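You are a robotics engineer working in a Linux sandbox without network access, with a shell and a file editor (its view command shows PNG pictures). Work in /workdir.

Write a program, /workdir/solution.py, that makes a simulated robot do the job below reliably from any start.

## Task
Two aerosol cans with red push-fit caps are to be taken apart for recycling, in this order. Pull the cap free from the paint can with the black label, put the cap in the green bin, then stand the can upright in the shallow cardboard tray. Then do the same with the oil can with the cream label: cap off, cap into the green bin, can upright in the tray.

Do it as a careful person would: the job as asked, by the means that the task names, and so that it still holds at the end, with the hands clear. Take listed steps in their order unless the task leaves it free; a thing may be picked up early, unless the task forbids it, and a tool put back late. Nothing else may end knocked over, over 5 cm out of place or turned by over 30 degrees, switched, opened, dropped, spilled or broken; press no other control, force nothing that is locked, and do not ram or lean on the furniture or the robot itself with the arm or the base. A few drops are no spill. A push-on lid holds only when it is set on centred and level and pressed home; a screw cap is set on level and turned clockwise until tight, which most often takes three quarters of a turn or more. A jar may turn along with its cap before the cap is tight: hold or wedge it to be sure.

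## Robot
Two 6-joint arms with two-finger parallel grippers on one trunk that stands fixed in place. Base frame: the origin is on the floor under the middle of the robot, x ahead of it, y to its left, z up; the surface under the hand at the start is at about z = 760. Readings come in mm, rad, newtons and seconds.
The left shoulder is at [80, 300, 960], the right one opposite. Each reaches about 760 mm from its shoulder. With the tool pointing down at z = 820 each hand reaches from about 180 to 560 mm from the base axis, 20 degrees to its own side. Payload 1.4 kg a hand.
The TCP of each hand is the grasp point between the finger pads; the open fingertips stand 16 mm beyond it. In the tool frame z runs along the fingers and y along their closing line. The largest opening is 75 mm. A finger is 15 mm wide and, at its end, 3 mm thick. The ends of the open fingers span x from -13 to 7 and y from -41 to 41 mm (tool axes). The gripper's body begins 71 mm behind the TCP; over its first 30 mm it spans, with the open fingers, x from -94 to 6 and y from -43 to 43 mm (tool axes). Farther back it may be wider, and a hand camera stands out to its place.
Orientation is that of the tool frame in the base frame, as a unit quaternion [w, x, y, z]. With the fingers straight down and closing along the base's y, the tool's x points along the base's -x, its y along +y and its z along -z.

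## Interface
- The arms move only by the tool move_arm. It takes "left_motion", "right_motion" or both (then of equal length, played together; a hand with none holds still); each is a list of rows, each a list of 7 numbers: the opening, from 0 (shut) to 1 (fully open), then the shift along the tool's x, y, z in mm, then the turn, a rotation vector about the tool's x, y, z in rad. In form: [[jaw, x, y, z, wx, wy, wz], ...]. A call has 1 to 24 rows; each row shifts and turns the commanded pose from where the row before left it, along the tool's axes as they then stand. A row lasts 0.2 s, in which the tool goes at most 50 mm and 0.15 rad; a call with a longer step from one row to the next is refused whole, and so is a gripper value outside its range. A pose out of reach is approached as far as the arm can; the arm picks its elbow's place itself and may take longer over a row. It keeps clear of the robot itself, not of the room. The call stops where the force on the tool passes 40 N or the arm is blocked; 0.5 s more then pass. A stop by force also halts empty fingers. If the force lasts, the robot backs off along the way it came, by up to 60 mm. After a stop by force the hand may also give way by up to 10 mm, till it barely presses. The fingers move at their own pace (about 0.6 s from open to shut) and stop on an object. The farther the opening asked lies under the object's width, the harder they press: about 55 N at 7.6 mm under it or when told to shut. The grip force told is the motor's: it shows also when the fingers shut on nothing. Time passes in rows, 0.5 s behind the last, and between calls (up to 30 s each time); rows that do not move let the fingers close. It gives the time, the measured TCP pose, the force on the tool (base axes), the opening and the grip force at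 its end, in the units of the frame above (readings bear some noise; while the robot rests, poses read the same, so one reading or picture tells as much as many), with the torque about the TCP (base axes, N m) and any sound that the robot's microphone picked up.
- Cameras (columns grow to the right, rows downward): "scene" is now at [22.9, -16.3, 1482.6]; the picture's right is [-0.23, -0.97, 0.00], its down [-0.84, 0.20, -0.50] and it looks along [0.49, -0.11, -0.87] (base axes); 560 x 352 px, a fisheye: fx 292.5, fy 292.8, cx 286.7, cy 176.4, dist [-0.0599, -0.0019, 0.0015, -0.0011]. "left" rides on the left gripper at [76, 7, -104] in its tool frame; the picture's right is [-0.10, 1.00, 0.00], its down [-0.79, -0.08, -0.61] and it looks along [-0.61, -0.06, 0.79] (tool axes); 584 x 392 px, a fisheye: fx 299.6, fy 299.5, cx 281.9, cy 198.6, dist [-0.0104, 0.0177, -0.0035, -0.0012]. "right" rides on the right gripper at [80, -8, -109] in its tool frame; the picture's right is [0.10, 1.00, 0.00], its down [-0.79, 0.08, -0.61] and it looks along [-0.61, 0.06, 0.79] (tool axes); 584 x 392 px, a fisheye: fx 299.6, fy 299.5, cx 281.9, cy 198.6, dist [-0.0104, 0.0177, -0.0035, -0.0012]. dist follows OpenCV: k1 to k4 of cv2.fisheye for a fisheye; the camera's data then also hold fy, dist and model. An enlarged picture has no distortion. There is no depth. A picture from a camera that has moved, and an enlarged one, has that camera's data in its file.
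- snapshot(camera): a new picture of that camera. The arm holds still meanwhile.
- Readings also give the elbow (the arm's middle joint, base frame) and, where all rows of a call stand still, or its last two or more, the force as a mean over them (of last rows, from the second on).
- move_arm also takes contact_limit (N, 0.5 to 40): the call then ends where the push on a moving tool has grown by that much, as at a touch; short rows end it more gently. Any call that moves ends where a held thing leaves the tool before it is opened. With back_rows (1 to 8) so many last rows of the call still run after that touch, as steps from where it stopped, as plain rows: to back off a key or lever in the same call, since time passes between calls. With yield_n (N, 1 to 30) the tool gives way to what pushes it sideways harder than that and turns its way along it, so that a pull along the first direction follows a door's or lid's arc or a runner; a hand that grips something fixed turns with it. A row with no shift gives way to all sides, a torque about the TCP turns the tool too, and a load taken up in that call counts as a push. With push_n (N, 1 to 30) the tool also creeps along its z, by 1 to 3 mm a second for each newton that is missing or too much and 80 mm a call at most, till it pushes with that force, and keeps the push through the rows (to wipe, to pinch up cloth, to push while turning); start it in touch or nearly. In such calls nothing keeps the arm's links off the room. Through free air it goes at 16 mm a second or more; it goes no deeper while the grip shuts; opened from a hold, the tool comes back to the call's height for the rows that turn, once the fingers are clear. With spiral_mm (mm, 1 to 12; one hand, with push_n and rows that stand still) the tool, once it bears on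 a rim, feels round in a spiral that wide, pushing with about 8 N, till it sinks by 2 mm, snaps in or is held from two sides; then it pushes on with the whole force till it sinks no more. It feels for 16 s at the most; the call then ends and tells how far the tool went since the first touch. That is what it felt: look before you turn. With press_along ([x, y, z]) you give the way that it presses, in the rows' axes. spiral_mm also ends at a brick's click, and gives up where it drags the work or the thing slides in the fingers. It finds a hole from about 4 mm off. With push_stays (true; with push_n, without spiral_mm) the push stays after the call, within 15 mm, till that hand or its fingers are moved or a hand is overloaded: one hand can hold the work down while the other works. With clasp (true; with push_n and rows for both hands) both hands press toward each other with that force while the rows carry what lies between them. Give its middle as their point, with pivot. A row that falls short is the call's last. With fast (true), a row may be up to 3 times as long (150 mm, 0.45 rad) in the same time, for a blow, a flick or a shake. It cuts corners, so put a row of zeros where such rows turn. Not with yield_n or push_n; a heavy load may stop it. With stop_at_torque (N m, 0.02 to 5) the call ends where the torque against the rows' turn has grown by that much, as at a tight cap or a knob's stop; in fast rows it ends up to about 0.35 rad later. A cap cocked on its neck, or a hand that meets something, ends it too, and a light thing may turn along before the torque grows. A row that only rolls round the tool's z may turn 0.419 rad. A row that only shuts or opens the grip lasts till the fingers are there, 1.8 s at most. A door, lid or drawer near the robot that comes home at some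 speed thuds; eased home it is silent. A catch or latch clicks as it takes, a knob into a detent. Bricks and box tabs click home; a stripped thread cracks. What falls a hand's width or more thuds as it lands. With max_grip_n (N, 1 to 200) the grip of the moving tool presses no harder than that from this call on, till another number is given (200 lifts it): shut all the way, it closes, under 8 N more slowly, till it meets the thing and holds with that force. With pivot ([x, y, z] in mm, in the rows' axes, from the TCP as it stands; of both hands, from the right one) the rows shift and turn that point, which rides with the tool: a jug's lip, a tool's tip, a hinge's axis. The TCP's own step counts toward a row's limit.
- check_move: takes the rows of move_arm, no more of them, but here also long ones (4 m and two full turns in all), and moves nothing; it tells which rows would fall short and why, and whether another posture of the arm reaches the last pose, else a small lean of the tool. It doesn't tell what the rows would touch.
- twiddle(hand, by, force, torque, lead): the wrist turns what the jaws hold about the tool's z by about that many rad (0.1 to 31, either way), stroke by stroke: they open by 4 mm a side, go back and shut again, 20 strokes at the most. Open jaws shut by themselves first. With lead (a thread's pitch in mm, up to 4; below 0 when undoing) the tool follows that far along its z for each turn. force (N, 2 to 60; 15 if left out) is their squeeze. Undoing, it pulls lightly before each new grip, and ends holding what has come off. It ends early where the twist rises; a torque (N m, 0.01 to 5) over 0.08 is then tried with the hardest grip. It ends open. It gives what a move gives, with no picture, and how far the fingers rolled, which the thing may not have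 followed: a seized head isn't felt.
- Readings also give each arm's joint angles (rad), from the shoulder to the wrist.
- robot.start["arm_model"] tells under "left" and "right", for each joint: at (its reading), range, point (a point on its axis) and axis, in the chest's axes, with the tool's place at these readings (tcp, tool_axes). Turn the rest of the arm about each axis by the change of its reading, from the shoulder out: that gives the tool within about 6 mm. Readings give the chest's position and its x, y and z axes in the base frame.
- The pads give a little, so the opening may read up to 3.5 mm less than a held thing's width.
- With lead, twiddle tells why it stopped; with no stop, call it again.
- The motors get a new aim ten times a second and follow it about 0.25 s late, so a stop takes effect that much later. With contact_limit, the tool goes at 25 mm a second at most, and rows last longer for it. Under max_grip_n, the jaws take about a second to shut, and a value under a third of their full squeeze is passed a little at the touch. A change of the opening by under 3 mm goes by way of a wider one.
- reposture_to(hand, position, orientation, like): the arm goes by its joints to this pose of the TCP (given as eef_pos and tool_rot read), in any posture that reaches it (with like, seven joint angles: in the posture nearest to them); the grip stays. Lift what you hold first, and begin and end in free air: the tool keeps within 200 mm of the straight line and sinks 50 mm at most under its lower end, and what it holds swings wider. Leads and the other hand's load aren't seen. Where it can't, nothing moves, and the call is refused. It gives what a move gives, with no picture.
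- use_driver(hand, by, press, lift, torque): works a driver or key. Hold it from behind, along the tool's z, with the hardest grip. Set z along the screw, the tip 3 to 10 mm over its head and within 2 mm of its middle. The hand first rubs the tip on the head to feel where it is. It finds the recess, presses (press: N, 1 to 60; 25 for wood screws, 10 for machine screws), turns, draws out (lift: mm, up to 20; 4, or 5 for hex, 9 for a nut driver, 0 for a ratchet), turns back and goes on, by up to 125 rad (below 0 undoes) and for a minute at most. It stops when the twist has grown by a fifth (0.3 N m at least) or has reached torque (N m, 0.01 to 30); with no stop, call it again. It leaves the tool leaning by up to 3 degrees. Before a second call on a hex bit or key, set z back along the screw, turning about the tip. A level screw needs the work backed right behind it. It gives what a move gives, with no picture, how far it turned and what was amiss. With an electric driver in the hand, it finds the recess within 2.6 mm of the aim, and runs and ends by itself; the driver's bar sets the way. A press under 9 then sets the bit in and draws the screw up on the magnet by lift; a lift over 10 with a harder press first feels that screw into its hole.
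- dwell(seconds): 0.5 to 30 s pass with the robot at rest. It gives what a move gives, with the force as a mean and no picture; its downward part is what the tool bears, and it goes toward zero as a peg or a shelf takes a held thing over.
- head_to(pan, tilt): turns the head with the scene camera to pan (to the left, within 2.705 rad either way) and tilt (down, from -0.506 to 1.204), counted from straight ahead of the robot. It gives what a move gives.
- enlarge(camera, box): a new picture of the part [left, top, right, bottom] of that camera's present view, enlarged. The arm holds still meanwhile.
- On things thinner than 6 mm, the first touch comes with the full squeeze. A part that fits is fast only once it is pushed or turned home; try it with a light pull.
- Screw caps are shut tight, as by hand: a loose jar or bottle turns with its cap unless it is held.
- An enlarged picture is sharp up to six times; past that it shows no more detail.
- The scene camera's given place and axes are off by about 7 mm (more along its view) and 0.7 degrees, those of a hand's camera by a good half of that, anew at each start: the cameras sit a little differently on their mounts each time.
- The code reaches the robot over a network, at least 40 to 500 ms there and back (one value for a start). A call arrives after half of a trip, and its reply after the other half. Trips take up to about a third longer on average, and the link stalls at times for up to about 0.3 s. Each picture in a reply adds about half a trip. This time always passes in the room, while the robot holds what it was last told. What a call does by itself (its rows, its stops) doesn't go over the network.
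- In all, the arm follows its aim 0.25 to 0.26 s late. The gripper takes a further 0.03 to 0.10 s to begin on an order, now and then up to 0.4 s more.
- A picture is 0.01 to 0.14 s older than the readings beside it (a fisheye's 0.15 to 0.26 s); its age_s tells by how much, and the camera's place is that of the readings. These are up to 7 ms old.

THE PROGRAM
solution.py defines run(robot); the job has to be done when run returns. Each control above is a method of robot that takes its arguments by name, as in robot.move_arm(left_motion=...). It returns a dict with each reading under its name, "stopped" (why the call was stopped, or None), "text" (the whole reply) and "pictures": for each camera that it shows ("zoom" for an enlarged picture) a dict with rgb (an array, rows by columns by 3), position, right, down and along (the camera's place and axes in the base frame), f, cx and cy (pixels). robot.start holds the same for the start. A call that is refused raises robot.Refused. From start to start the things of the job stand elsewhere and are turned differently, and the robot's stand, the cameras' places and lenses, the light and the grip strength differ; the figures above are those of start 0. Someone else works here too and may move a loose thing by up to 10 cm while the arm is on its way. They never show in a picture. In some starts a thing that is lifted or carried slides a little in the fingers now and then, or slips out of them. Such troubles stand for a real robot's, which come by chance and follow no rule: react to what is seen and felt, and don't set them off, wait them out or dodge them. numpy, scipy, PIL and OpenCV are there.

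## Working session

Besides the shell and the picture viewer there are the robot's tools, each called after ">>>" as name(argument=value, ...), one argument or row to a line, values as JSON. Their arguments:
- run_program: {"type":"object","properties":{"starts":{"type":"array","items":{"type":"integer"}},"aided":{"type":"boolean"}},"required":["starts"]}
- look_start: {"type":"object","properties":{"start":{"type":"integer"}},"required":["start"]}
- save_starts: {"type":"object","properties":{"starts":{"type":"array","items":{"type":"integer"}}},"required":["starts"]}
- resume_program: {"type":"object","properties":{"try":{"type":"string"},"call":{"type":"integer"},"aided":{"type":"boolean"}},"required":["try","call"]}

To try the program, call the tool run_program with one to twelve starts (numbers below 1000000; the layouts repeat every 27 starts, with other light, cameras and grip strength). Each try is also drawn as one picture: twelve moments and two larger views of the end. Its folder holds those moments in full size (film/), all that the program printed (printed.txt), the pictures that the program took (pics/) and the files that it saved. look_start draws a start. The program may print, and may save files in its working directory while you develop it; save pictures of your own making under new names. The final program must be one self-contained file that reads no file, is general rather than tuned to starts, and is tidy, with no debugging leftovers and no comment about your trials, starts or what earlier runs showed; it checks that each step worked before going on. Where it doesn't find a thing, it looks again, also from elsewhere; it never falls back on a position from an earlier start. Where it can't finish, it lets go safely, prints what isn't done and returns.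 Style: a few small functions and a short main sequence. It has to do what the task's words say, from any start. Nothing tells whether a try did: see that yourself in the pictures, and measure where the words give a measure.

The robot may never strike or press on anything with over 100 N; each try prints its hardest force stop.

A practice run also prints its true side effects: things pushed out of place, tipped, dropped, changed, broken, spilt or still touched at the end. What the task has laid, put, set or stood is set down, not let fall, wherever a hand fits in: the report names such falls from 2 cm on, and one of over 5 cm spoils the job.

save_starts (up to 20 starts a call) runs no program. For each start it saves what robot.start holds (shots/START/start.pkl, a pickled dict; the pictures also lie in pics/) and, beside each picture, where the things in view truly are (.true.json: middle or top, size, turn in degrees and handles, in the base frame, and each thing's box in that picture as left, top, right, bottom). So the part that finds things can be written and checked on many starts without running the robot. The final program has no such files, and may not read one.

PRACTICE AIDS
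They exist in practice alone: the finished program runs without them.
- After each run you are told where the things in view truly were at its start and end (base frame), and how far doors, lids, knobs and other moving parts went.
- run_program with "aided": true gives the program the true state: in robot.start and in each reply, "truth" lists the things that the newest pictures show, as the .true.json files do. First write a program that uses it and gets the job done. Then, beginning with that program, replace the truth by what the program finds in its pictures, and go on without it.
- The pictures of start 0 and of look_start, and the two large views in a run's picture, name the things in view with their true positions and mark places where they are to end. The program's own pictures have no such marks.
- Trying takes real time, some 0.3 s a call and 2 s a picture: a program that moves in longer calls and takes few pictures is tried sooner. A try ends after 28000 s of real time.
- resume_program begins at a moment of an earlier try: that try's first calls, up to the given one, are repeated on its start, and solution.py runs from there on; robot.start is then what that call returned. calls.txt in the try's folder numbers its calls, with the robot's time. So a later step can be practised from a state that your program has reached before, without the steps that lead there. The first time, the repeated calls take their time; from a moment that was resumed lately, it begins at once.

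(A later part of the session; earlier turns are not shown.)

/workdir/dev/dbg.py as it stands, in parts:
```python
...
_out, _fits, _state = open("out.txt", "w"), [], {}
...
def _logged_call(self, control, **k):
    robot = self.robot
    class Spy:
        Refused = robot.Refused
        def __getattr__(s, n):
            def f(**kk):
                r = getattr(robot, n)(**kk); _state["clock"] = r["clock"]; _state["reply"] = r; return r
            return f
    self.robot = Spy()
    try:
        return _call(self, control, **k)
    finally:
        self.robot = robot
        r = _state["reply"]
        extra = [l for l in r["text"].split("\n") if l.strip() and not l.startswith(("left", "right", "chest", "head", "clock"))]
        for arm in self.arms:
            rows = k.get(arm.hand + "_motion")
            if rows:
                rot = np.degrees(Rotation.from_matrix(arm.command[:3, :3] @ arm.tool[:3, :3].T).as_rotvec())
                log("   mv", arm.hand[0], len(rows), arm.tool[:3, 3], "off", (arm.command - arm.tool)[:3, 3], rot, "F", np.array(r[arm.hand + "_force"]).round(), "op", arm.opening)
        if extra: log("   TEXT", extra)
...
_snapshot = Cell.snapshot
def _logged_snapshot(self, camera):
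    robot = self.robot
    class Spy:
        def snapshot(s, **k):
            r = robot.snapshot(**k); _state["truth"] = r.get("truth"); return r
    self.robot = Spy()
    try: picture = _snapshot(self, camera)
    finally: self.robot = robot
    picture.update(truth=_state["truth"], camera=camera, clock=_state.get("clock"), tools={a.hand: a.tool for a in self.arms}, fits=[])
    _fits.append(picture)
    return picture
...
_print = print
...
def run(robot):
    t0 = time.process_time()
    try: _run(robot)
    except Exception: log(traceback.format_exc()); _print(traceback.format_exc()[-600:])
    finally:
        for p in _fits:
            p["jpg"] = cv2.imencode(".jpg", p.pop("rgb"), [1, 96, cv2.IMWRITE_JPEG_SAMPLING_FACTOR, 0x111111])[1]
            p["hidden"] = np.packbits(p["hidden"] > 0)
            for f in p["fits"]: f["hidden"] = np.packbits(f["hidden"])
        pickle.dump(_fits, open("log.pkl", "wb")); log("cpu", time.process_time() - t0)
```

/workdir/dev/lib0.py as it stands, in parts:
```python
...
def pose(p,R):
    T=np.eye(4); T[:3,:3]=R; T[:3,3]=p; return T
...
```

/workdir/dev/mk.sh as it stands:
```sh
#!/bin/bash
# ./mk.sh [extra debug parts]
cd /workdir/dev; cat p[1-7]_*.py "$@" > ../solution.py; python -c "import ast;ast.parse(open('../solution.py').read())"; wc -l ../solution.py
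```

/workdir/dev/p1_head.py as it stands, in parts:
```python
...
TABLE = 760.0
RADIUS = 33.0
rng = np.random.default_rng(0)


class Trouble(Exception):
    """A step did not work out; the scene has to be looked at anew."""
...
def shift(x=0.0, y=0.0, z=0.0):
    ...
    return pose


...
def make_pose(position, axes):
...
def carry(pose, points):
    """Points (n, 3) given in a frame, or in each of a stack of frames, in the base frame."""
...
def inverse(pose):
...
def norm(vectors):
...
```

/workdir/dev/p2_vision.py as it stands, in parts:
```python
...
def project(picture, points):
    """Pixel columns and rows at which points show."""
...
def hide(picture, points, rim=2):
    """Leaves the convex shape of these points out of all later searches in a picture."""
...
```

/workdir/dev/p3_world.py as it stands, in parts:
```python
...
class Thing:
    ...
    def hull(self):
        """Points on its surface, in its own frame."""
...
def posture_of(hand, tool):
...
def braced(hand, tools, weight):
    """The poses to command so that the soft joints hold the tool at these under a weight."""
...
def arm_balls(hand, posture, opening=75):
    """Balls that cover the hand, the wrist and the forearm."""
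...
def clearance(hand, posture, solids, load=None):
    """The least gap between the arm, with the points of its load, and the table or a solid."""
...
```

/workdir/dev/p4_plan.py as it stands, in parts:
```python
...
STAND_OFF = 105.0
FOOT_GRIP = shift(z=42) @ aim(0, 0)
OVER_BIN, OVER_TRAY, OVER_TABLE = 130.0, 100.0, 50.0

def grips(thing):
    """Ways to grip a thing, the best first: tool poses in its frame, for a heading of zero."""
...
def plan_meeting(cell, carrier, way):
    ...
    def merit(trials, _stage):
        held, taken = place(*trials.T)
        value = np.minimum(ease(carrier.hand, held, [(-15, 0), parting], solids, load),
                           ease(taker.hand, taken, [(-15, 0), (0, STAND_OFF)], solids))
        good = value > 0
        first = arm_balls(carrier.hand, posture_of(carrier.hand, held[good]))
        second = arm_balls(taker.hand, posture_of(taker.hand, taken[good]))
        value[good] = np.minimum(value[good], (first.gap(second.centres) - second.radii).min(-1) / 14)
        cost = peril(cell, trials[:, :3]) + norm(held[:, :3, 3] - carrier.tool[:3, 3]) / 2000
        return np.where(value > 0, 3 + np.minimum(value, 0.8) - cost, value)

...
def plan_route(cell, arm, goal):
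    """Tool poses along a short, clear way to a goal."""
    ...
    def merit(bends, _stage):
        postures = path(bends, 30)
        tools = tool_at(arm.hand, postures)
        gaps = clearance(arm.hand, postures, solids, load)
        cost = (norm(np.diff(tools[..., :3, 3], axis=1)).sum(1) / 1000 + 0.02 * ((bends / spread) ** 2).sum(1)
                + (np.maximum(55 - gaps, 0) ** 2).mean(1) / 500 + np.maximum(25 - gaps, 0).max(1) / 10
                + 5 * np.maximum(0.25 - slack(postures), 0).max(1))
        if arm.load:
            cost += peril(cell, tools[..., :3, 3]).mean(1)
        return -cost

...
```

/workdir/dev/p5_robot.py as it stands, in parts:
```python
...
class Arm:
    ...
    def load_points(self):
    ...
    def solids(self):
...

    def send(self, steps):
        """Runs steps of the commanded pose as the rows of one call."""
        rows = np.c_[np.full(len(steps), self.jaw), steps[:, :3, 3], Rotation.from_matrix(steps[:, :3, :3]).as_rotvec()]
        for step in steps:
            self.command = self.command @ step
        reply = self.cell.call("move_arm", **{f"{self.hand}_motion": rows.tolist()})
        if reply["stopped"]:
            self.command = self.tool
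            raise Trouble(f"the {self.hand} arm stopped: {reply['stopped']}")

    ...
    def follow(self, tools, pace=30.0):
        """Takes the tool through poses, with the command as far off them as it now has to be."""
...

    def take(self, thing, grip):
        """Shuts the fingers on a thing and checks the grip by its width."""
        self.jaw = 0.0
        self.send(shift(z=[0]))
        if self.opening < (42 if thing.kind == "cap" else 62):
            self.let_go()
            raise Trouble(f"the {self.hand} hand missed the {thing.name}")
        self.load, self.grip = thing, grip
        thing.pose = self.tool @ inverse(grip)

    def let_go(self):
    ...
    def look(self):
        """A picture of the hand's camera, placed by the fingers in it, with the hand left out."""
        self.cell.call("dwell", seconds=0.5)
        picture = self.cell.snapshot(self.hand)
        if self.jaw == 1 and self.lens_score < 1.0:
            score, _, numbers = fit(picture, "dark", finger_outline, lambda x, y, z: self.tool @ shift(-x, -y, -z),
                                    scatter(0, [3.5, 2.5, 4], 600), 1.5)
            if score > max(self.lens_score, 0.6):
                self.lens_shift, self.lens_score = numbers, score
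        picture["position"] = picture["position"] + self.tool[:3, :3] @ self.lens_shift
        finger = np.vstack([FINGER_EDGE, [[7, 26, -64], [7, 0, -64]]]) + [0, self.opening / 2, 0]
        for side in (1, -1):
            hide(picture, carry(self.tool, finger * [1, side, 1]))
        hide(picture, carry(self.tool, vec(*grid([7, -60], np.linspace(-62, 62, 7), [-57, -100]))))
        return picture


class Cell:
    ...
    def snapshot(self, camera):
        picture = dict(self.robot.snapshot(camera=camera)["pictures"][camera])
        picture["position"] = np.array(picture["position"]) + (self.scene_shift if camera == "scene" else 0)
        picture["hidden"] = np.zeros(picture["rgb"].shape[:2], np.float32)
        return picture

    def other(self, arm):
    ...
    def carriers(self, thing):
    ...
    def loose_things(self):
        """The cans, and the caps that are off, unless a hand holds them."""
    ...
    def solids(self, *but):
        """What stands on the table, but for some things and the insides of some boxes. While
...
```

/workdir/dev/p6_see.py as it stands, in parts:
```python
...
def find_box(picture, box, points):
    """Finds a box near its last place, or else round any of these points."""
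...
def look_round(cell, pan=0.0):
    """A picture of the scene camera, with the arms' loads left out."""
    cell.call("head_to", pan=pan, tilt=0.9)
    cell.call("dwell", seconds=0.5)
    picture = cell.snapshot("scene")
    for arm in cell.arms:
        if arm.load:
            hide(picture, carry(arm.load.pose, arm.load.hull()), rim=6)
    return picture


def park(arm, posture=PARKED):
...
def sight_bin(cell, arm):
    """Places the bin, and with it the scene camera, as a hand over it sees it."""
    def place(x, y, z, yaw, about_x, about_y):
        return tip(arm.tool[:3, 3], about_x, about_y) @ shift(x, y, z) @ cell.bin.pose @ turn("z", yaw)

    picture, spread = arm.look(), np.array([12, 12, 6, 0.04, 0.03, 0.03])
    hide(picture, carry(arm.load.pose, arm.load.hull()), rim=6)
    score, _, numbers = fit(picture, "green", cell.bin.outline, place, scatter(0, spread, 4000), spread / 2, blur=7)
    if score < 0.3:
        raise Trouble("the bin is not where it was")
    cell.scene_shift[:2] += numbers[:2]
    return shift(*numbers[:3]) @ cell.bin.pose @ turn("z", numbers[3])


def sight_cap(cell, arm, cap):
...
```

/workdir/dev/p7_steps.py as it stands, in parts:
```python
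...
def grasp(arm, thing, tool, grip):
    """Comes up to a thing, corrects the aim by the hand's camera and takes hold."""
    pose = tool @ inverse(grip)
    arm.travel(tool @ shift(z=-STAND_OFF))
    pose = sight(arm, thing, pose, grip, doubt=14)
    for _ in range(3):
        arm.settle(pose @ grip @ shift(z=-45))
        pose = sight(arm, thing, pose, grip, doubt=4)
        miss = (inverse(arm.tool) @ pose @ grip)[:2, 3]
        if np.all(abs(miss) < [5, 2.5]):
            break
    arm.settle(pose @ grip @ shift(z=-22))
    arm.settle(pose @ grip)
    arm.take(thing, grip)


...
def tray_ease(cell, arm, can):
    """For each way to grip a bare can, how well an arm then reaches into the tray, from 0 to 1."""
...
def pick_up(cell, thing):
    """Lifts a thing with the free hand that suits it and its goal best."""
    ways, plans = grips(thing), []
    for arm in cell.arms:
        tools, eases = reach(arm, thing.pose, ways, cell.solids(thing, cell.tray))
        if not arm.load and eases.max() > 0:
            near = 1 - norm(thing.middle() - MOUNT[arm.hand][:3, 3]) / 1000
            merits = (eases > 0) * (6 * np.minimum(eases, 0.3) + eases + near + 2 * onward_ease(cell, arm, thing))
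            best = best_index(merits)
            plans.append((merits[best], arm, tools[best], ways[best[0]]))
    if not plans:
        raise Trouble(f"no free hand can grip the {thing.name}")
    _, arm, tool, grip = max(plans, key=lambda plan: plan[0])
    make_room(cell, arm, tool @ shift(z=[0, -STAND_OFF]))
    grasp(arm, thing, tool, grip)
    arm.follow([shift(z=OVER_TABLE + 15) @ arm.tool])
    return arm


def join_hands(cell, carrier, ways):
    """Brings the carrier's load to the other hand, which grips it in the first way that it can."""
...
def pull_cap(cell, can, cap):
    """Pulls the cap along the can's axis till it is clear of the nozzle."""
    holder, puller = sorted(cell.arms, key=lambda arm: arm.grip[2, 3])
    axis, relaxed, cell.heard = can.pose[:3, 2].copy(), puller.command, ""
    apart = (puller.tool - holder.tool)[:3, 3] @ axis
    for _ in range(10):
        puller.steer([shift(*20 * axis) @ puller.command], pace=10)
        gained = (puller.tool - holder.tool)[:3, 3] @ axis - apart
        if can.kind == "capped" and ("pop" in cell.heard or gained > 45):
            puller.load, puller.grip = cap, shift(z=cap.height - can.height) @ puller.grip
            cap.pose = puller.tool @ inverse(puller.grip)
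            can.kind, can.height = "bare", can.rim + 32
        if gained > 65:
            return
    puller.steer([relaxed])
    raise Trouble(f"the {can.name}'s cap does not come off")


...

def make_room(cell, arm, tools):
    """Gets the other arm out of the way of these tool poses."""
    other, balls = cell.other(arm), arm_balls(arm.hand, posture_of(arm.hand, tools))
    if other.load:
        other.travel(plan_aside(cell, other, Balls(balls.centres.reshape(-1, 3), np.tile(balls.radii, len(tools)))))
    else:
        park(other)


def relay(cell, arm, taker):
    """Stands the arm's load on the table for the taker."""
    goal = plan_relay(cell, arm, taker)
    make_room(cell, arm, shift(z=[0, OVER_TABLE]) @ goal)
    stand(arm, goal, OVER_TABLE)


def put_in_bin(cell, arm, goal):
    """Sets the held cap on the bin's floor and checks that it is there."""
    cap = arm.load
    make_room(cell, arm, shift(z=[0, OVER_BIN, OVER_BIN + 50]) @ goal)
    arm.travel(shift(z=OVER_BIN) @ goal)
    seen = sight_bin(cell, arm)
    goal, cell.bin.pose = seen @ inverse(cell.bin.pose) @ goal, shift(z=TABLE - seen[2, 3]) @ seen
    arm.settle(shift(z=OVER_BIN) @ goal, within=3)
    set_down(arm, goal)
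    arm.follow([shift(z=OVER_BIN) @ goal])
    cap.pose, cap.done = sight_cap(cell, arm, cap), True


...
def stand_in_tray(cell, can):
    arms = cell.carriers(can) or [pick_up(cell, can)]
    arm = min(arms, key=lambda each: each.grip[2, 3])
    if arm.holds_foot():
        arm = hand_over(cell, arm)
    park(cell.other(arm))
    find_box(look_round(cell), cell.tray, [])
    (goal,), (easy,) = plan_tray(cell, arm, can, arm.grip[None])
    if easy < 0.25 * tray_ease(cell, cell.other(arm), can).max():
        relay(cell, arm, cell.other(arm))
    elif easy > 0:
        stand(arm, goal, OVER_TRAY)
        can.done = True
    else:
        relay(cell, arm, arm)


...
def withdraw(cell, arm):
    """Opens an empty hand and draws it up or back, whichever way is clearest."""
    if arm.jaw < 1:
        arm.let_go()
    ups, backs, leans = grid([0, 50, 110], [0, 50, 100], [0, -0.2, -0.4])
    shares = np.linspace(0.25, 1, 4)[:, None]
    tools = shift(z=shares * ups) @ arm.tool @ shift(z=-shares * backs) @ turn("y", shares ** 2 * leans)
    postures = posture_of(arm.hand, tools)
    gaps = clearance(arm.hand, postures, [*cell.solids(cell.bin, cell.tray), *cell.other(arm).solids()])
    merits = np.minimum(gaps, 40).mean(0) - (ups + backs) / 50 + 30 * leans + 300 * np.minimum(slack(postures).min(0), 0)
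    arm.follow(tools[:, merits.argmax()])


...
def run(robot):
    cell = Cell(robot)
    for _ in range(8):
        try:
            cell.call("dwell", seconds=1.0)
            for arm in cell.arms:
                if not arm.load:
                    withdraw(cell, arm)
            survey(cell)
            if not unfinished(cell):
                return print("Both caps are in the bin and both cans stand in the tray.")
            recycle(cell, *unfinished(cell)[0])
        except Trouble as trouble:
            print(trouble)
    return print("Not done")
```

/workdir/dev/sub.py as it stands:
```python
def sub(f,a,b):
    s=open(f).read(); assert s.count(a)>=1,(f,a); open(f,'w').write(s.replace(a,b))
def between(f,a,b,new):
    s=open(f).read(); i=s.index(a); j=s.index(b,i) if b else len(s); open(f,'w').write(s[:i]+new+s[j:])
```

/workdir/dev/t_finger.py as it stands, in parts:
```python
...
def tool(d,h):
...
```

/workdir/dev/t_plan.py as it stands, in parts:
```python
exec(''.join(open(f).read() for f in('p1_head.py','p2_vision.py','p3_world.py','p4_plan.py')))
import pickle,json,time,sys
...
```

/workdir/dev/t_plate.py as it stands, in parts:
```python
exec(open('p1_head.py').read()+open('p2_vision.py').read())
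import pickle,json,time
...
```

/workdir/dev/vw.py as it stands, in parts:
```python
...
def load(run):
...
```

```bash
cd /workdir/dev; cat > ed.py <<'E'
from sub import *
between('p5_robot.py','    def send','    def take','''    def weight(self):
        return CAN_WEIGHT if self.load and self.load.kind != "cap" else 0.0

    def send(self, steps):
        """Runs steps of the commanded pose as the rows of one call."""
        rows = np.c_[np.full(len(steps), self.jaw), steps[:, :3, 3], Rotation.from_matrix(steps[:, :3, :3]).as_rotvec()]
        for step in steps:
            self.command = self.command @ step
        reply = self.cell.call("move_arm", **{f"{self.hand}_motion": rows.tolist()})
        if reply["stopped"]:
            self.command = braced(self.hand, self.tool, self.weight() / 2)
            raise Trouble(f"the {self.hand} arm stopped: {reply['stopped']}")

    def steer(self, commands, pace=30.0):
        """Takes the commanded pose through poses, starting and ending gently; pace is mm a row."""
        poses = np.array([self.command, *commands])
        turns = Rotation.from_matrix(poses[:, :3, :3])
        rows = np.maximum(norm(np.diff(poses[:, :3, 3], axis=0)), 330 * (turns[:-1].inv() * turns[1:]).magnitude()) / pace
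        marks = np.r_[0, np.cumsum(rows + 1e-6)]
        calls = int(marks[-1] / 14) + 1
        share = np.r_[np.linspace(0, 1, int(1.5 * marks[-1] / calls) + 3), 1, 1]
        for call in range(calls):
            at = np.minimum((call + share * share * (3 - 2 * share)) / calls, 1) * marks[-1]
            positions = np.stack([np.interp(at, marks, poses[:, i, 3]) for i in range(3)], -1)
            path = make_pose(positions, Slerp(marks, turns)(at).as_matrix())
            self.send(inverse(path[:-1]) @ path[1:])

    def glide(self, tools, pace=30.0):
        """Takes the tool through poses, allowing for the weight of its load."""
        self.steer(braced(self.hand, np.array(tools), self.weight()), pace)

    def travel(self, goal):
        self.glide(plan_route(self.cell, self, goal)[1:], 34.0 if self.load else 46.0)

    def nudge(self, goal):
        """Takes the tool straight to a pose, with the command as far off it as it now has to be."""
        self.steer([make_pose(goal[:3, 3] + self.command[:3, 3] - self.tool[:3, 3],
                              self.command[:3, :3] @ self.tool[:3, :3].T @ goal[:3, :3])], 15.0)

    def settle(self, goal, within=(3, 1.2, 3)):
        """Nudges the tool till it is at a pose, within so much along its axes."""
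        for _ in range(4):
            self.nudge(goal)
            if np.all(abs(inverse(goal) @ self.tool)[:3, 3] < within):
                return

''')
sub('p1_head.py','RADIUS = 33.0\n','RADIUS = 33.0\nCAN_WEIGHT = 4.0\n')
sub('p5_robot.py','''        self.cell.call("dwell", seconds=0.5)
        picture = self.cell.snapshot(self.hand)''','''        picture = self.cell.snapshot(self.hand)''')
sub('p5_robot.py','self.robot.snapshot(camera=camera)["pictures"]','self.call("snapshot", camera=camera)["pictures"]')
sub('p4_plan.py','OVER_TABLE = 130.0','OVER_TABLE = 145.0')
sub('p4_plan.py','[(-15, 0), (0, STAND_OFF)]','[(-15, 0), (0, STAND_OFF), (0, -60)]')
sub('p6_see.py','''    if score < 0.3:
        raise Trouble("the bin is not where it was")
''','''    if score < 0.5 or norm(numbers[:2]) > 45:
        raise Trouble("the bin is not where it was")
''')
sub('p6_see.py','''        if arm.load:
            hide(picture, carry(arm.load.pose, arm.load.hull()), rim=6)
    return picture''','''        balls = arm_balls(arm.hand, posture_of(arm.hand, arm.tool))
        sizes = picture["f"] * (balls.radii + 8) / norm(balls.centres - picture["position"])
        for centre, size in zip(project(picture, balls.centres), sizes):
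            cv2.circle(picture["hidden"], centre.round().astype(int), int(size), 1, -1)
        if arm.load:
            hide(picture, carry(arm.load.pose, arm.load.hull()), rim=6)
    return picture''')
sub('p6_see.py',"with the arms' loads left out","with the arms and their loads left out")
sub('p7_steps.py','''    arm.settle(pose @ grip @ shift(z=-22))
''','''    arm.settle(pose @ grip @ shift(z=-22), within=(5, 1.2, 5))
''')
sub('p7_steps.py','arm.settle(pose @ grip @ shift(z=-45))','arm.settle(pose @ grip @ shift(z=-45), within=(5, 2, 5))')
sub('p7_steps.py','''        miss = (inverse(arm.tool) @ pose @ grip)[:2, 3]
        if np.all(abs(miss) < [5, 2.5]):''','''        if np.all(abs(inverse(arm.tool) @ pose @ grip)[:2, 3] < [10, 5]):''')
sub('p7_steps.py','arm.follow([shift(z=OVER_TABLE + 15) @ arm.tool])','arm.glide([shift(z=OVER_TABLE) @ arm.tool], 20.0)')
between('p7_steps.py','    axis, relaxed, cell.heard','def make_room','''    axis, start, cell.heard = can.pose[:3, 2].copy(), puller.tool, ""
    apart = (puller.tool - holder.tool)[:3, 3] @ axis
    holder.glide([holder.tool])
    for pull in range(40, 240, 20):
        puller.steer([shift(*pull * axis) @ start], 10.0)
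        gained = (puller.tool - holder.tool)[:3, 3] @ axis - apart
        if can.kind == "capped" and ("pop" in cell.heard or gained > 45):
            puller.load, puller.grip = cap, shift(z=cap.height - can.height) @ puller.grip
            cap.pose = puller.tool @ inverse(puller.grip)
            can.kind, can.height = "bare", can.rim + 32
        if gained > 65:
            return
    puller.steer([start])
    raise Trouble(f"the {can.name}'s cap does not come off")


def hand_over(cell, giver):
    """The other hand takes a bare can by its top, and the giver lets go of its foot."""
    can, taker = giver.load, cell.other(giver)
    if not taker.load:
        join_hands(cell, giver, grips(can)[np.argsort(-tray_ease(cell, taker, can), kind="stable")])
    level = giver.tool
    taker.glide([taker.tool])
    giver.steer([level])
    giver.let_go()
    giver.glide([giver.tool @ shift(z=-40), level @ shift(z=-STAND_OFF)])
    return taker


def set_down(arm, goal):
    """Lowers the load toward a tool pose till something bears it, and lets go."""
    heights = [np.inf, arm.tool[2, 3] - goal[2, 3]]
    for _ in range(20):
        arm.nudge(shift(z=heights[-1] - np.clip(heights[-1] - 15, 7, 30)) @ goal)
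        heights.append(arm.tool[2, 3] - goal[2, 3])
        if heights[-3] - heights[-1] < 5 and arm.command[2, 3] < arm.tool[2, 3] - 3 or heights[-1] < -30:
            break
    if not -30 < heights[-1] < 22:
        raise Trouble(f"the {arm.load.name} did not come to rest where it should")
    arm.steer([shift(z=-3) @ arm.tool])
    arm.let_go()


def stand(arm, goal):
    """Stands the load down from above a tool pose and draws the hand back."""
    set_down(arm, goal)
    arm.glide([arm.tool @ shift(z=-STAND_OFF)])


''')
sub('p7_steps.py','''    stand(arm, goal, OVER_TABLE)''','''    arm.travel(shift(z=OVER_TABLE) @ goal)
    stand(arm, goal)''')
sub('p7_steps.py','goal, within=3)','goal, within=(6, 3, 6))')
sub('p7_steps.py','arm.follow([shift(z=OVER_BIN) @ goal])','arm.nudge(shift(z=OVER_BIN) @ goal)')
sub('p7_steps.py','''        stand(arm, goal, OVER_TRAY)
''','''        arm.travel(shift(z=OVER_TRAY) @ goal)
        planned = cell.tray.pose
        if not find_box(look_round(cell), cell.tray, []) or norm((cell.tray.pose - planned)[:3, 3]) > 12:
            raise Trouble("the tray is not where it was")
        stand(arm, goal)
''')
sub('p7_steps.py','''    park(cell.other(arm))
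    find_box(look_round(cell), cell.tray, [])
''','''    park(cell.other(arm))
''')
sub('p6_see.py','''    cell.scene_shift[:2] += numbers[:2]
''','''    cell.scene_shift[:2] += numbers[:2]
    for thing in (cell.tray, *cell.loose_things()):
        thing.pose = shift(*numbers[:2]) @ thing.pose
''')
sub('p7_steps.py','arm.follow(tools[:, merits.argmax()])','arm.glide(tools[:, merits.argmax()])')
sub('p7_steps.py','''    """Opens an empty hand and draws it up or back, whichever way is clearest."""
    if arm.jaw < 1:''','''    """Draws a hand up or back, whichever way is clearest; an empty one opens first."""
    if arm.jaw < 1 and not arm.load:''')
sub('p7_steps.py','''[*cell.solids(cell.bin, cell.tray), *cell.other(arm).solids()])
''','''[*cell.solids(cell.bin, cell.tray), *cell.other(arm).solids()], arm.load_points())
    gaps[-1] = clearance(arm.hand, postures[-1], [*cell.solids(), *cell.other(arm).solids()], arm.load_points())
''')
sub('p7_steps.py','''                if not arm.load:
                    withdraw(cell, arm)''','''                if len(cell.carriers(arm.load)) < 2 or not arm.load:
                    withdraw(cell, arm)''')
sub('dbg.py','''if l.strip() and not l.startswith(("left", "right", "chest", "head", "clock"))]''','''if l.strip() and not l.startswith(("left", "right", "chest", "head", "clock", "stops so far", "picture"))]''')
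between('dbg.py','''    robot = self.robot
    class Spy:
        def snapshot''','    picture.update','''    picture = _snapshot(self, camera); _state["truth"] = _state["reply"].get("truth")
''')
E
python ed.py; grep -n "follow" p?_*.py; ./mk.sh dbg.py
```

```text
1294 ../solution.py
```

>>> run_program(
  starts=[0,1,2,3],
  aided=true,
)

```text
start 0: the program ran to its end; ended at 21 s after 8 calls; force stops 0; side effects: none; picture: runs/016_start0/film.png
truly, at the start (base frame, mm): spray can middle [431.0, -304.0, 849.0], turned -13.0 degrees; lid middle [431.0, -304.0, 933.0], turned -13.0 degrees; small cardboard tray middle [792.0, -72.0, 796.0], turned -76.0 degrees; penetrating oil can middle [443.0, 337.0, 841.0], turned -128.0 degrees; lid middle [443.0, 337.0, 913.0], turned -128.0 degrees; parts bin middle [442.0, -6.0, 822.0], turned 174.0 degrees
truly, at the end (base frame, mm): spray can middle [431.0, -304.0, 849.0], turned -13.0 degrees; lid middle [431.0, -304.0, 933.0], turned -13.0 degrees; bin green top [442.0, -6.0, 764.0], turned 174.0 degrees; small cardboard tray middle [792.0, -72.0, 796.0], turned -76.0 degrees; penetrating oil can middle [443.0, 337.0, 841.0], turned -128.0 degrees; lid middle [443.0, 337.0, 913.0], turned -128.0 degrees
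 = _state["reply"].get("truth")
  File "solution.py", line 797, in snapshot
    picture = dict(self.call("snapshot", camera=camera)["pictures"][camera])
                   ~~~~~~~~~^^^^^^^^^^^^^^^^^^^^^^^^^^^
  File "solution.py", line 1251, in _logged_call
    return _call(self, control, **k)
  File "solution.py", line 784, in call
    reply = getattr(self.robot, control)(**arguments)
  File "solution.py", line 1247, in f
    r = getattr(robot, n)(**kk); _state["clock"] = r["clock"]; _state["reply"] = r; return r
                                                   ~^^^^^^^^^
KeyError: 'clock'

start 1: the program ran to its end; ended at 24 s after 8 calls; force stops 0; side effects: none; picture: runs/016_start1/film.png
truly, at the start (base frame, mm): spray can middle [233.0, -194.0, 849.0], turned -91.0 degrees; lid middle [233.0, -194.0, 933.0], turned -91.0 degrees; bin green top [412.0, -82.0, 764.0], turned 122.0 degrees; small cardboard tray middle [664.0, -359.0, 796.0], turned 67.0 degrees; penetrating oil can middle [663.0, 193.0, 841.0], turned -82.0 degrees; lid middle [663.0, 193.0, 913.0], turned -82.0 degrees; parts bin middle [412.0, -82.0, 822.0], turned 122.0 degrees
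truly, at the end (base frame, mm): spray can middle [233.0, -194.0, 849.0], turned -91.0 degrees; lid middle [233.0, -194.0, 933.0], turned -91.0 degrees; bin green top [412.0, -82.0, 764.0], turned 122.0 degrees; small cardboard tray middle [664.0, -359.0, 796.0], turned 67.0 degrees; penetrating oil can middle [663.0, 193.0, 841.0], turned -82.0 degrees; lid middle [663.0, 193.0, 913.0], turned -82.0 degrees
 = _state["reply"].get("truth")
  File "solution.py", line 797, in snapshot
    picture = dict(self.call("snapshot", camera=camera)["pictures"][camera])
                   ~~~~~~~~~^^^^^^^^^^^^^^^^^^^^^^^^^^^
  File "solution.py", line 1251, in _logged_call
    return _call(self, control, **k)
  File "solution.py", line 784, in call
    reply = getattr(self.robot, control)(**arguments)
  File "solution.py", line 1247, in f
    r = getattr(robot, n)(**kk); _state["clock"] = r["clock"]; _state["reply"] = r; return r
                                                   ~^^^^^^^^^
KeyError: 'clock'

start 2: the program ran to its end; ended at 22 s after 8 calls; force stops 0; side effects: none; picture: runs/016_start2/film.png
truly, at the start (base frame, mm): spray can middle [477.0, -221.0, 849.0], turned -6.0 degrees; lid middle [477.0, -221.0, 933.0], turned -6.0 degrees; small cardboard tray middle [819.0, -144.0, 796.0], turned -47.0 degrees; penetrating oil can middle [581.0, 230.0, 841.0], turned 51.0 degrees; lid middle [581.0, 230.0, 913.0], turned 51.0 degrees; parts bin middle [445.0, -50.0, 822.0], turned 0.0 degrees
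truly, at the end (base frame, mm): spray can middle [477.0, -221.0, 849.0], turned -6.0 degrees; lid middle [477.0, -221.0, 933.0], turned -6.0 degrees; bin green top [445.0, -50.0, 764.0], turned 0.0 degrees; small cardboard tray middle [819.0, -144.0, 796.0], turned -47.0 degrees; penetrating oil can middle [581.0, 230.0, 841.0], turned 51.0 degrees; lid middle [581.0, 230.0, 913.0], turned 51.0 degrees
 = _state["reply"].get("truth")
  File "solution.py", line 797, in snapshot
    picture = dict(self.call("snapshot", camera=camera)["pictures"][camera])
                   ~~~~~~~~~^^^^^^^^^^^^^^^^^^^^^^^^^^^
  File "solution.py", line 1251, in _logged_call
    return _call(self, control, **k)
  File "solution.py", line 784, in call
    reply = getattr(self.robot, control)(**arguments)
  File "solution.py", line 1247, in f
    r = getattr(robot, n)(**kk); _state["clock"] = r["clock"]; _state["reply"] = r; return r
                                                   ~^^^^^^^^^
KeyError: 'clock'

start 3: the program ran to its end; ended at 21 s after 8 calls; force stops 0; side effects: none; picture: runs/016_start3/film.png
truly, at the start (base frame, mm): spray can middle [490.0, -426.0, 849.0], turned 175.0 degrees; lid middle [490.0, -426.0, 933.0], turned 175.0 degrees; bin green top [359.0, -134.0, 764.0], turned 161.0 degrees; small cardboard tray middle [776.0, -143.0, 796.0], turned -10.0 degrees; penetrating oil can middle [461.0, 182.0, 841.0], turned 43.0 degrees; lid middle [461.0, 182.0, 913.0], turned 43.0 degrees
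truly, at the end (base frame, mm): spray can middle [490.0, -426.0, 849.0], turned 175.0 degrees; lid middle [490.0, -426.0, 933.0], turned 175.0 degrees; bin green top [359.0, -134.0, 764.0], turned 161.0 degrees; small cardboard tray middle [776.0, -143.0, 796.0], turned -10.0 degrees; penetrating oil can middle [461.0, 182.0, 841.0], turned 43.0 degrees; lid middle [461.0, 182.0, 913.0], turned 43.0 degrees
 = _state["reply"].get("truth")
  File "solution.py", line 797, in snapshot
    picture = dict(self.call("snapshot", camera=camera)["pictures"][camera])
                   ~~~~~~~~~^^^^^^^^^^^^^^^^^^^^^^^^^^^
  File "solution.py", line 1251, in _logged_call
    return _call(self, control, **k)
  File "solution.py", line 784, in call
    reply = getattr(self.robot, control)(**arguments)
  File "solution.py", line 1247, in f
    r = getattr(robot, n)(**kk); _state["clock"] = r["clock"]; _state["reply"] = r; return r
                                                   ~^^^^^^^^^
KeyError: 'clock'
```

```bash
cd /workdir/dev; cat > ed.py <<'E'
from sub import *
sub('p5_robot.py','self.call("snapshot", camera=camera)["pictures"]','self.robot.snapshot(camera=camera)["pictures"]')
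sub('dbg.py','''    picture = _snapshot(self, camera); _state["truth"] = _state["reply"].get("truth")
''','''    robot = self.robot
    class Spy:
        def snapshot(s, **k):
            r = robot.snapshot(**k); _state["truth"] = r.get("truth"); return r
    self.robot = Spy()
    try: picture = _snapshot(self, camera)
    finally: self.robot = robot
''')
sub('dbg.py','_print(traceback.format_exc()[-600:])','_print("CRASH", traceback.format_exc()[-100:])')
E
python ed.py; ./mk.sh dbg.py
```

```text
1300 ../solution.py
```

>>> run_program(
  starts=[0,1,2],
  aided=true,
)

```text
start 0: the program ran to its end; ended at 372 s after 198 calls; force stops 0; side effects: spray paint is still touched; picture: runs/017_start0/film.png
truly, at the start (base frame, mm): spray can middle [431.0, -304.0, 849.0], turned -13.0 degrees; lid middle [431.0, -304.0, 933.0], turned -13.0 degrees; small cardboard tray middle [792.0, -72.0, 796.0], turned -76.0 degrees; penetrating oil can middle [443.0, 337.0, 841.0], turned -128.0 degrees; lid middle [443.0, 337.0, 913.0], turned -128.0 degrees; parts bin middle [442.0, -6.0, 822.0], turned 174.0 degrees
truly, at the end (base frame, mm): spray can middle [651.0, -230.0, 910.0], turned -38.0 degrees; lid middle [433.0, 82.0, 790.0], turned -33.0 degrees; bin green top [451.0, 19.0, 764.0], turned 168.0 degrees; small cardboard tray middle [766.0, -92.0, 796.0], turned -80.0 degrees; penetrating oil can middle [443.0, 337.0, 841.0], turned -128.0 degrees; lid middle [443.0, 337.0, 913.0], turned -128.0 degrees; parts bin middle [451.0, 19.0, 822.0], turned 168.0 degrees
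the paint can's cap did not come to rest where it should
the right arm stopped: stopped in row 7 (right hand): the arm was blocked; the commanded pose is now the measured one
the paint can did not come to rest where it should
the paint can did not come to rest where it should
the paint can did not come to rest where it should
the paint can did not come to rest where it should
the paint can did not come to rest where it should
the paint can did not come to rest where it should
Not done

start 1: the program ran to its end; ended at 605 s after 263 calls; force stops 1, the hardest at 40 N; side effects: bin green was pushed out of place; lubricant can is still touched; picture: runs/017_start1/film.png
truly, at the start (base frame, mm): spray can middle [233.0, -194.0, 849.0], turned -91.0 degrees; lid middle [233.0, -194.0, 933.0], turned -91.0 degrees; bin green top [412.0, -82.0, 764.0], turned 122.0 degrees; small cardboard tray middle [664.0, -359.0, 796.0], turned 67.0 degrees; penetrating oil can middle [663.0, 193.0, 841.0], turned -82.0 degrees; lid middle [663.0, 193.0, 913.0], turned -82.0 degrees; parts bin middle [412.0, -82.0, 822.0], turned 122.0 degrees
truly, at the end (base frame, mm): spray can middle [641.0, -492.0, 853.0], turned 147.0 degrees; lid middle [518.0, -105.0, 790.0], turned -13.0 degrees; small cardboard tray middle [673.0, -370.0, 796.0], turned 64.0 degrees; penetrating oil can middle [463.0, -252.0, 1064.0], turned -133.0 degrees; lid middle [427.0, -129.0, 787.0], turned -135.0 degrees; parts bin middle [446.0, -124.0, 822.0], turned 131.0 degrees
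the paint can is not where it was
the oil can is not where it was
the oil can's cap does not come off
the left arm stopped: stopped in row 1 (left hand): the force on the tool passed its limit at 40 N (the readings are from after the stop); the commanded pose is now the measured one
no free hand can grip the oil can's cap
can't find the paint can
can't find the paint can
Not done

start 2: the program ran to its end; ended at 325 s after 124 calls; force stops 0; side effects: spray paint/cap is still touched; picture: runs/017_start2/film.png
truly, at the start (base frame, mm): spray can middle [477.0, -221.0, 849.0], turned -6.0 degrees; lid middle [477.0, -221.0, 933.0], turned -6.0 degrees; small cardboard tray middle [819.0, -144.0, 796.0], turned -47.0 degrees; penetrating oil can middle [581.0, 230.0, 841.0], turned 51.0 degrees; lid middle [581.0, 230.0, 913.0], turned 51.0 degrees; parts bin middle [445.0, -50.0, 822.0], turned 0.0 degrees
truly, at the end (base frame, mm): spray can middle [336.0, -247.0, 989.0], turned 15.0 degrees; lid middle [339.0, -249.0, 1072.0], turned 15.0 degrees; bin green top [445.0, -50.0, 764.0], turned 0.0 degrees; small cardboard tray middle [819.0, -144.0, 796.0], turned -47.0 degrees; penetrating oil can middle [581.0, 230.0, 841.0], turned 51.0 degrees; lid middle [581.0, 230.0, 913.0], turned 51.0 degrees; parts bin middle [445.0, -50.0, 822.0], turned 0.0 degrees
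the paint can is not where it was
the paint can is not where it was
the paint can is not where it was
the paint can is not where it was
the paint can is not where it was
the paint can is not where it was
the paint can is not where it was
the paint can is not where it was
Not done
```

```bash
cd /workdir; for r in runs/017*; do echo $r $(tail -1 $r/out.txt) $(ls $r/pics | grep -c png); ls -l --time-style=full-iso $r/out.txt $r/film.png $r/pics/00[01]*png | awk '{print $7,$9}'; done; cut -c1-125 runs/017_start0/out.txt | grep -v "scene" | awk '$1>55 && $1<230' | grep -v "op 74.9"
```

```text
runs/017_start0 371.9 cpu 38.495630332 30
00:00:00.000000000 runs/017_start0/film.png
20:42:21.804008633 runs/017_start0/out.txt
00:00:00.000000000 runs/017_start0/pics/000_left.png
00:00:00.000000000 runs/017_start0/pics/000_right.png
00:00:00.000000000 runs/017_start0/pics/000_scene.png
runs/017_start1 604.5 cpu 56.076008766 40
00:00:00.000000000 runs/017_start1/film.png
20:52:36.636034566 runs/017_start1/out.txt
00:00:00.000000000 runs/017_start1/pics/000_left.png
00:00:00.000000000 runs/017_start1/pics/000_right.png
00:00:00.000000000 runs/017_start1/pics/000_scene.png
runs/017_start2 324.7 cpu 40.163442454 29
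00:00:00.000000000 runs/017_start2/film.png
20:41:07.988005520 runs/017_start2/out.txt
00:00:00.000000000 runs/017_start2/pics/000_left.png
00:00:00.000000000 runs/017_start2/pics/000_right.png
00:00:00.000000000 runs/017_start2/pics/000_scene.png
  55.8    mv r 4 [ 428.7 -275.3  942.7] off [ 3.4  0.6 -5.6] [ 0.  -0.4  0.3] F [-1.  0.  6.] op 64.0
  57.1    mv r 4 [ 428.6 -275.3  943. ] off [ 0.1 -0.  -3.3] [0. 0. 0.] F [ 1. -0.  3.] op 64.0
  60.4 grasp right paint can [ 429. -275.  943.]p49 [  0.   0. 175.]p50
  62.8   fit 3 right paint can/capped 1.32 [-7.2 -2.7 -3.8  0.6 -2.8]
  65.5   fit 4 right paint can/capped 1.17 [0.4 0.4 0.4 0.4 0.8]
  70.8    mv r 1 [ 420.  -277.2  937. ] off [ 2.8 -0.7  0.5] [ 0.3 -0.3  0.3] F [-2. -0. -0.] op 64.4
  73.2    mv r 9 [ 419.5 -277.5  982.6] off [14.7  1.3 25.6] [ 0.7 -5.5  0.3] F [ 0.  1. -6.] op 64.4
  78.1    mv r 13 [ 381.1 -253.4 1054.4] off [ 9.8  1.8 20.8] [ 1.  -4.6  1. ] F [-0.  0. -8.] op 64.4
  78.1 grasp left paint can [ 380. -256.  921.]p-1 [ 0.  0. 42.]p-0
  88.0   fit 5 left fingers 1.29 [ 10.2   3.2 -14.2]
  88.0   fit 5 left paint can/capped 0.70 [  5.5 -11.5   7.8  -3.4  -0.5]
  92.5   fit 6 left paint can/capped 0.51 [1.5 1.9 0.7 0.1 0.9]
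  97.8    mv l 1 [ 373.6 -259.3  888.3] off [ 3.8 -7.5 35. ] [-5.4 -2.9 -0.1] F [-0.  1.  0.] op 64.8
  97.8    TEXT ['heard: pop']
  97.8 pull_cap paint can paint can's cap
  99.2    mv l 4 [ 373.8 -259.4  889.2] off [ 5.  -9.9 50. ] [-7.4 -3.8  0. ] F [-0.  1. -1.] op 64.8
 101.1    mv r 7 [ 389.1 -253.5 1100.3] off [ 1.6 -2.1  1.1] [0.1 0.4 0.1] F [-3.  1. -3.] op 64.0
 103.0    mv r 7 [ 390.7 -254.4 1120.6] off [ 2.3 -2.5  0.6] [0.1 0.4 0.2] F [-2.  2. -3.] op 64.0
 105.0    mv r 7 [ 393.1 -256.  1140.5] off [ 2.1 -2.1  0.5] [0.  0.4 0.3] F [-4.  0. -5.] op 64.0
 105.0 put_in_bin right [450. 106. 805.]p55
 110.8    mv l 17 [ 470.6  -36.6 1045.2] off [ 2.5 -0.9 54.2] [-5.1 -7.2  0.2] F [-1. -0. -6.] op 64.8
 114.8    mv l 17 [664.4 108.  940.8] off [ 6.2  0.4 35.3] [-0.7 -6.9  0. ] F [-6.  1. -2.] op 64.8
 121.2    mv r 24 [450.6 104.7 953. ] off [-0.6  1.8 -2.9] [ 0.2  0.1 -0.1] F [-5. -5. -2.] op 64.0
 121.2   fit 7 right green bin/ 0.94 [-26.4   9.9   4.2  -5.    0.7  -1.2]
 123.3    mv r 6 [433.5 117.4 943.3] off [-1.1  1.3  8.1] [ 0.7 -0.6 -0. ] F [5. 5. 1.] op 64.0
 124.8    mv r 5 [432.1 116.3 947.7] off [-0.1  2.  14.7] [ 1.2 -1.3  0. ] F [ 0. -0. -2.] op 64.0
 126.2    mv r 4 [432.6 116.8 956.3] off [ 0.4  2.1 12.6] [ 1.2 -1.3  0. ] F [ 1.  0. -3.] op 64.0
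 126.2 set_down right [433. 117. 809.]p55
 128.1    mv r 7 [434.1 118.8 935.3] off [-0.6  0.3  3.6] [ 0.4 -0.4  0.1] F [ 4.  4. -0.] op 64.0
 130.1    mv r 7 [434.1 117.6 917.6] off [-1.6 -0.4 -8.7] [-0.5  0.7  0.3] F [-1. -0.  2.] op 64.0
 132.0    mv r 7 [433.3 117.  885.4] off [-1.8 -0.4 -6.5] [-0.3  0.7  0.2] F [-1. -0.  2.] op 64.0
 134.0    mv r 7 [438.5 122.6 874.1] off [ -7.3  -6.1 -25.2] [-1.8  2.3  0.2] F [-0. -0.  5.] op 64.0
 136.0    mv r 7 [444.4 129.9 872. ] off [-18.6 -19.  -53.1] [-5.8  5.9  0.1] F [-3. -4.  9.] op 64.0
 137.9    mv r 7 [449.6 135.1 869.9] off [-35.1 -37.2 -81. ] [-10.7   9.7   0.4] F [-3. -4. 13.] op 64.0
 137.9 PRINT the paint can's cap did not come to rest where it should
 139.5 withdraw left
 140.8    mv l 4 [665.3 107.9 941.5] off [ 5.4 -0.1 40.7] [-0.8 -7.1 -0. ] F [-3.  0. -4.] op 64.8
 140.8 withdraw right
 144.2    mv r 14 [451.6 132.8 968.4] off [-1.6  1.5 10.7] [ 0.9 -0.6  0.2] F [ 1.  0. -1.] op 64.0
 144.2 survey
 146.3 put_in_bin right [437.  90. 803.]p64
 150.4    mv l 6 [667.2 111.4 942.1] off [ 2.2 -3.1 28.4] [-0.5 -6.3 -0.6] F [ 1.  1. -2.] op 64.8
 153.7    mv r 9 [438.4  91.4 955.5] off [-1.1 -1.5 -7.4] [-0.9  0.6  0.1] F [-2. -3. -0.] op 64.0
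 153.7   fit 9 right green bin/ 0.82 [ 4.1 -2.5  7.9 -2.5  1.6 -0.6]
 155.6    mv r 5 [440.9  87.3 951.9] off [ 2.  -1.2 -3.2] [-0.2  0.2 -0.2] F [-6. -5. -3.] op 64.0
 155.6 set_down right [444.  88. 811.]p64
 157.5    mv r 7 [443.7  86.7 913.5] off [ 2.3 -0.3  5.2] [ 0.9 -0.5 -0.2] F [4. 6. 1.] op 64.0
 159.5    mv r 7 [445.   87.7 884. ] off [ 1.4 -0.4  4.7] [ 0.9 -0.4 -0.1] F [5. 5. 1.] op 64.0
 161.4    mv r 7 [444.8  87.9 860.4] off [ 0.6 -0.7 -1.7] [ 0.3  0.3 -0.1] F [1. 2. 2.] op 64.0
 163.4    mv r 7 [445.4  88.2 836.8] off [-0.7 -1.4 -8.1] [-0.2  0.8 -0. ] F [-1.  0.  1.] op 64.0
 164.9    mv r 5 [443.8  87.3 825.1] off [-0.5 -1.1 -7.2] [-0.1  0.7 -0.1] F [-1.  0.  2.] op 64.0
 166.3    mv r 4 [444.9  88.6 819.1] off [-1.3 -2.1 -8.2] [-0.2  0.8  0. ] F [0. 0. 1.] op 64.0
 167.6    mv r 4 [443.7  87.1 811.2] off [-1.  -1.6 -7.3] [-0.3  0.7 -0. ] F [-0. -0.  2.] op 64.0
 169.0    mv r 4 [444.1  87.2 807.7] off [ -1.   -1.2 -10.8] [-0.4  0.8  0.1] F [-1. -0.  3.] op 64.0
 170.3    mv r 4 [444.2  87.5 807.3] off [ -1.2  -1.1 -17.4] [-0.6  0.9  0. ] F [-1. -1.  5.] op 64.0
 171.7    mv r 4 [444.4  87.7 808.2] off [-0.2 -0.2 -3.9] [ 0.   0.  -0.1] F [3. 1. 2.] op 64.0
 176.8 hand_over left
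 191.1    mv l 15 [ 577.8  -88.9 1019.8] off [-2.5 -1.  46.5] [-3.1 -6.8 -0.2] F [ 6. -2. -5.] op 64.8
 191.1 grasp right paint can [ 579.  -89. 1099.]p25 [  0.   0. 121.]p25
 199.3   fit 11 right paint can/bare 0.35 [10.7  4.7 23.1  1.2 -8.2]
 203.6   fit 12 right paint can/bare 0.30 [ 2.7 -7.  -5.2  1.7 -0.8]
 205.5   fit 13 right paint can/bare 0.31 [16.2  2.  -8.2  0.6 -2.3]
 216.5    mv r 1 [ 601.8  -63.7 1113.4] off [10.4 -9.7 -6.1] [-0.6 -0.  -2.5] F [-7. -1.  1.] op 62.6
 218.2    mv r 6 [ 600.8  -62.4 1117. ] off [ 4.5 -0.2 41.3] [ 2.1 -6.8 -0.4] F [ 2.  0. -0.] op 62.6
 220.0    mv l 6 [ 583.   -85.9 1018.3] off [-1.2 -0.8  1.6] [-0.1 -0.1 -0.2] F [-5.  2. -1.] op 64.8
```

```bash
cd /workdir/dev; grep -h "fit\|PRINT" ../runs/017_start2/out.txt | grep -v scene | head -12 | cut -c1-110;  grep -h "fit\|PRINT" ../runs/017_start1/out.txt | grep -v "scene\|fingers" | cut -c1-110; python vw.py 017_start0:11-14 017_start2:3-6 017_start1:3-6
```

```text
  32.0   fit 1 right fingers 1.08 [-5.   2.5  2.7]
  32.0   fit 1 right paint can/capped 1.39 [-0.4  8.9  3.9 -1.1 -1.5]
  36.2   fit 2 right paint can/capped 1.21 [-1.8 -1.9  0.6  0.1 -1.1]
  63.5   fit 3 left fingers 1.35 [-2.5  2.1 -0. ]
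  63.5   fit 3 left paint can/capped 0.71 [ 23.  -20.7  19.6  -3.   -1.6]
  67.0   fit 4 left paint can/capped 0.45 [3.  4.2 0.6 2.4 4.8]
  67.0 PRINT the paint can is not where it was
 101.0   fit 6 left paint can/capped 0.64 [  4.2 -20.4   0.9  -1.4  -0.5]
 103.9   fit 7 left paint can/capped 0.38 [ 3.6  2.7  1.9 -0.2  1.1]
 103.9 PRINT the paint can is not where it was
 137.1   fit 9 left paint can/capped 0.64 [  3.4 -20.7   1.8  -0.9  -0.2]
 140.1   fit 10 left paint can/capped 0.38 [ 3.4  2.8  1.5 -0.3  1. ]
  37.7   fit 1 right paint can/capped 1.53 [-19.4   6.5   1.2   2.3  -3.2]
  41.1   fit 2 right paint can/capped 1.37 [-0.8 -0.6  1.5 -0.2  2.1]
  66.2   fit 3 left paint can/capped 0.67 [  9.3  -8.5 -15.3  -3.8  -3.3]
  70.0   fit 4 left paint can/capped 0.56 [-0.7  5.1  2.1  0.4  1.3]
  73.8   fit 5 left paint can/capped 0.59 [-0.2  2.8  1.3 -0.2 -0.4]
 117.4   fit 6 right green bin/ 0.95 [-15.1 -16.7   2.   -3.    1.9   1.5]
 171.5   fit 8 right paint can/bare 0.28 [-15.3  -6.7  -0.    9.9  -3.7]
 171.5 PRINT the paint can is not where it was
 220.1   fit 11 right paint can/bare 0.31 [-8.7 -8.5 -0.7 16.7 -5.7]
 225.8   fit 12 right paint can/bare 0.31 [-2.4 -3.4  6.7  0.8 -3.7]
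 229.8   fit 13 right paint can/bare 0.43 [-3.5 -0.9  2.8  0.1 -1.7]
 318.0   fit 16 left oil can/capped 1.32 [ 14.2 -10.2  -9.7  -3.9  -0.5]
 321.7   fit 17 left oil can/capped 1.10 [-2.4  5.3  3.8  0.4  0.5]
 325.4   fit 18 left oil can/capped 1.12 [-0.8  0.8  0.7 -0.2 -0.3]
 351.2   fit 19 right oil can/capped 0.54 [23.5  6.3 18.3  5.4 -7.3]
 354.9   fit 20 right oil can/capped 0.37 [ 5.5 -0.3 -6.9 -0.  -0.3]
 354.9 PRINT the oil can is not where it was
 389.0   fit 22 right oil can/capped 0.52 [12.3  4.6  8.7  4.6 -5.9]
 392.5   fit 23 right oil can/capped 0.52 [-2.4 -2.8 -1.1 -0.3  2.3]
 422.0 PRINT the oil can's cap does not come off
 463.6   fit 25 left green bin/ 0.64 [-1.5  4.  -2.4  2.3 -1.4  2.4]
 505.6 PRINT the left arm stopped: stopped in row 1 (left hand): the force on the tool passed its limit at 40 
 524.8 PRINT no free hand can grip the oil can's cap
 565.5 PRINT can't find the paint can
 604.5 PRINT can't find the paint can
 604.5 PRINT Not done
```

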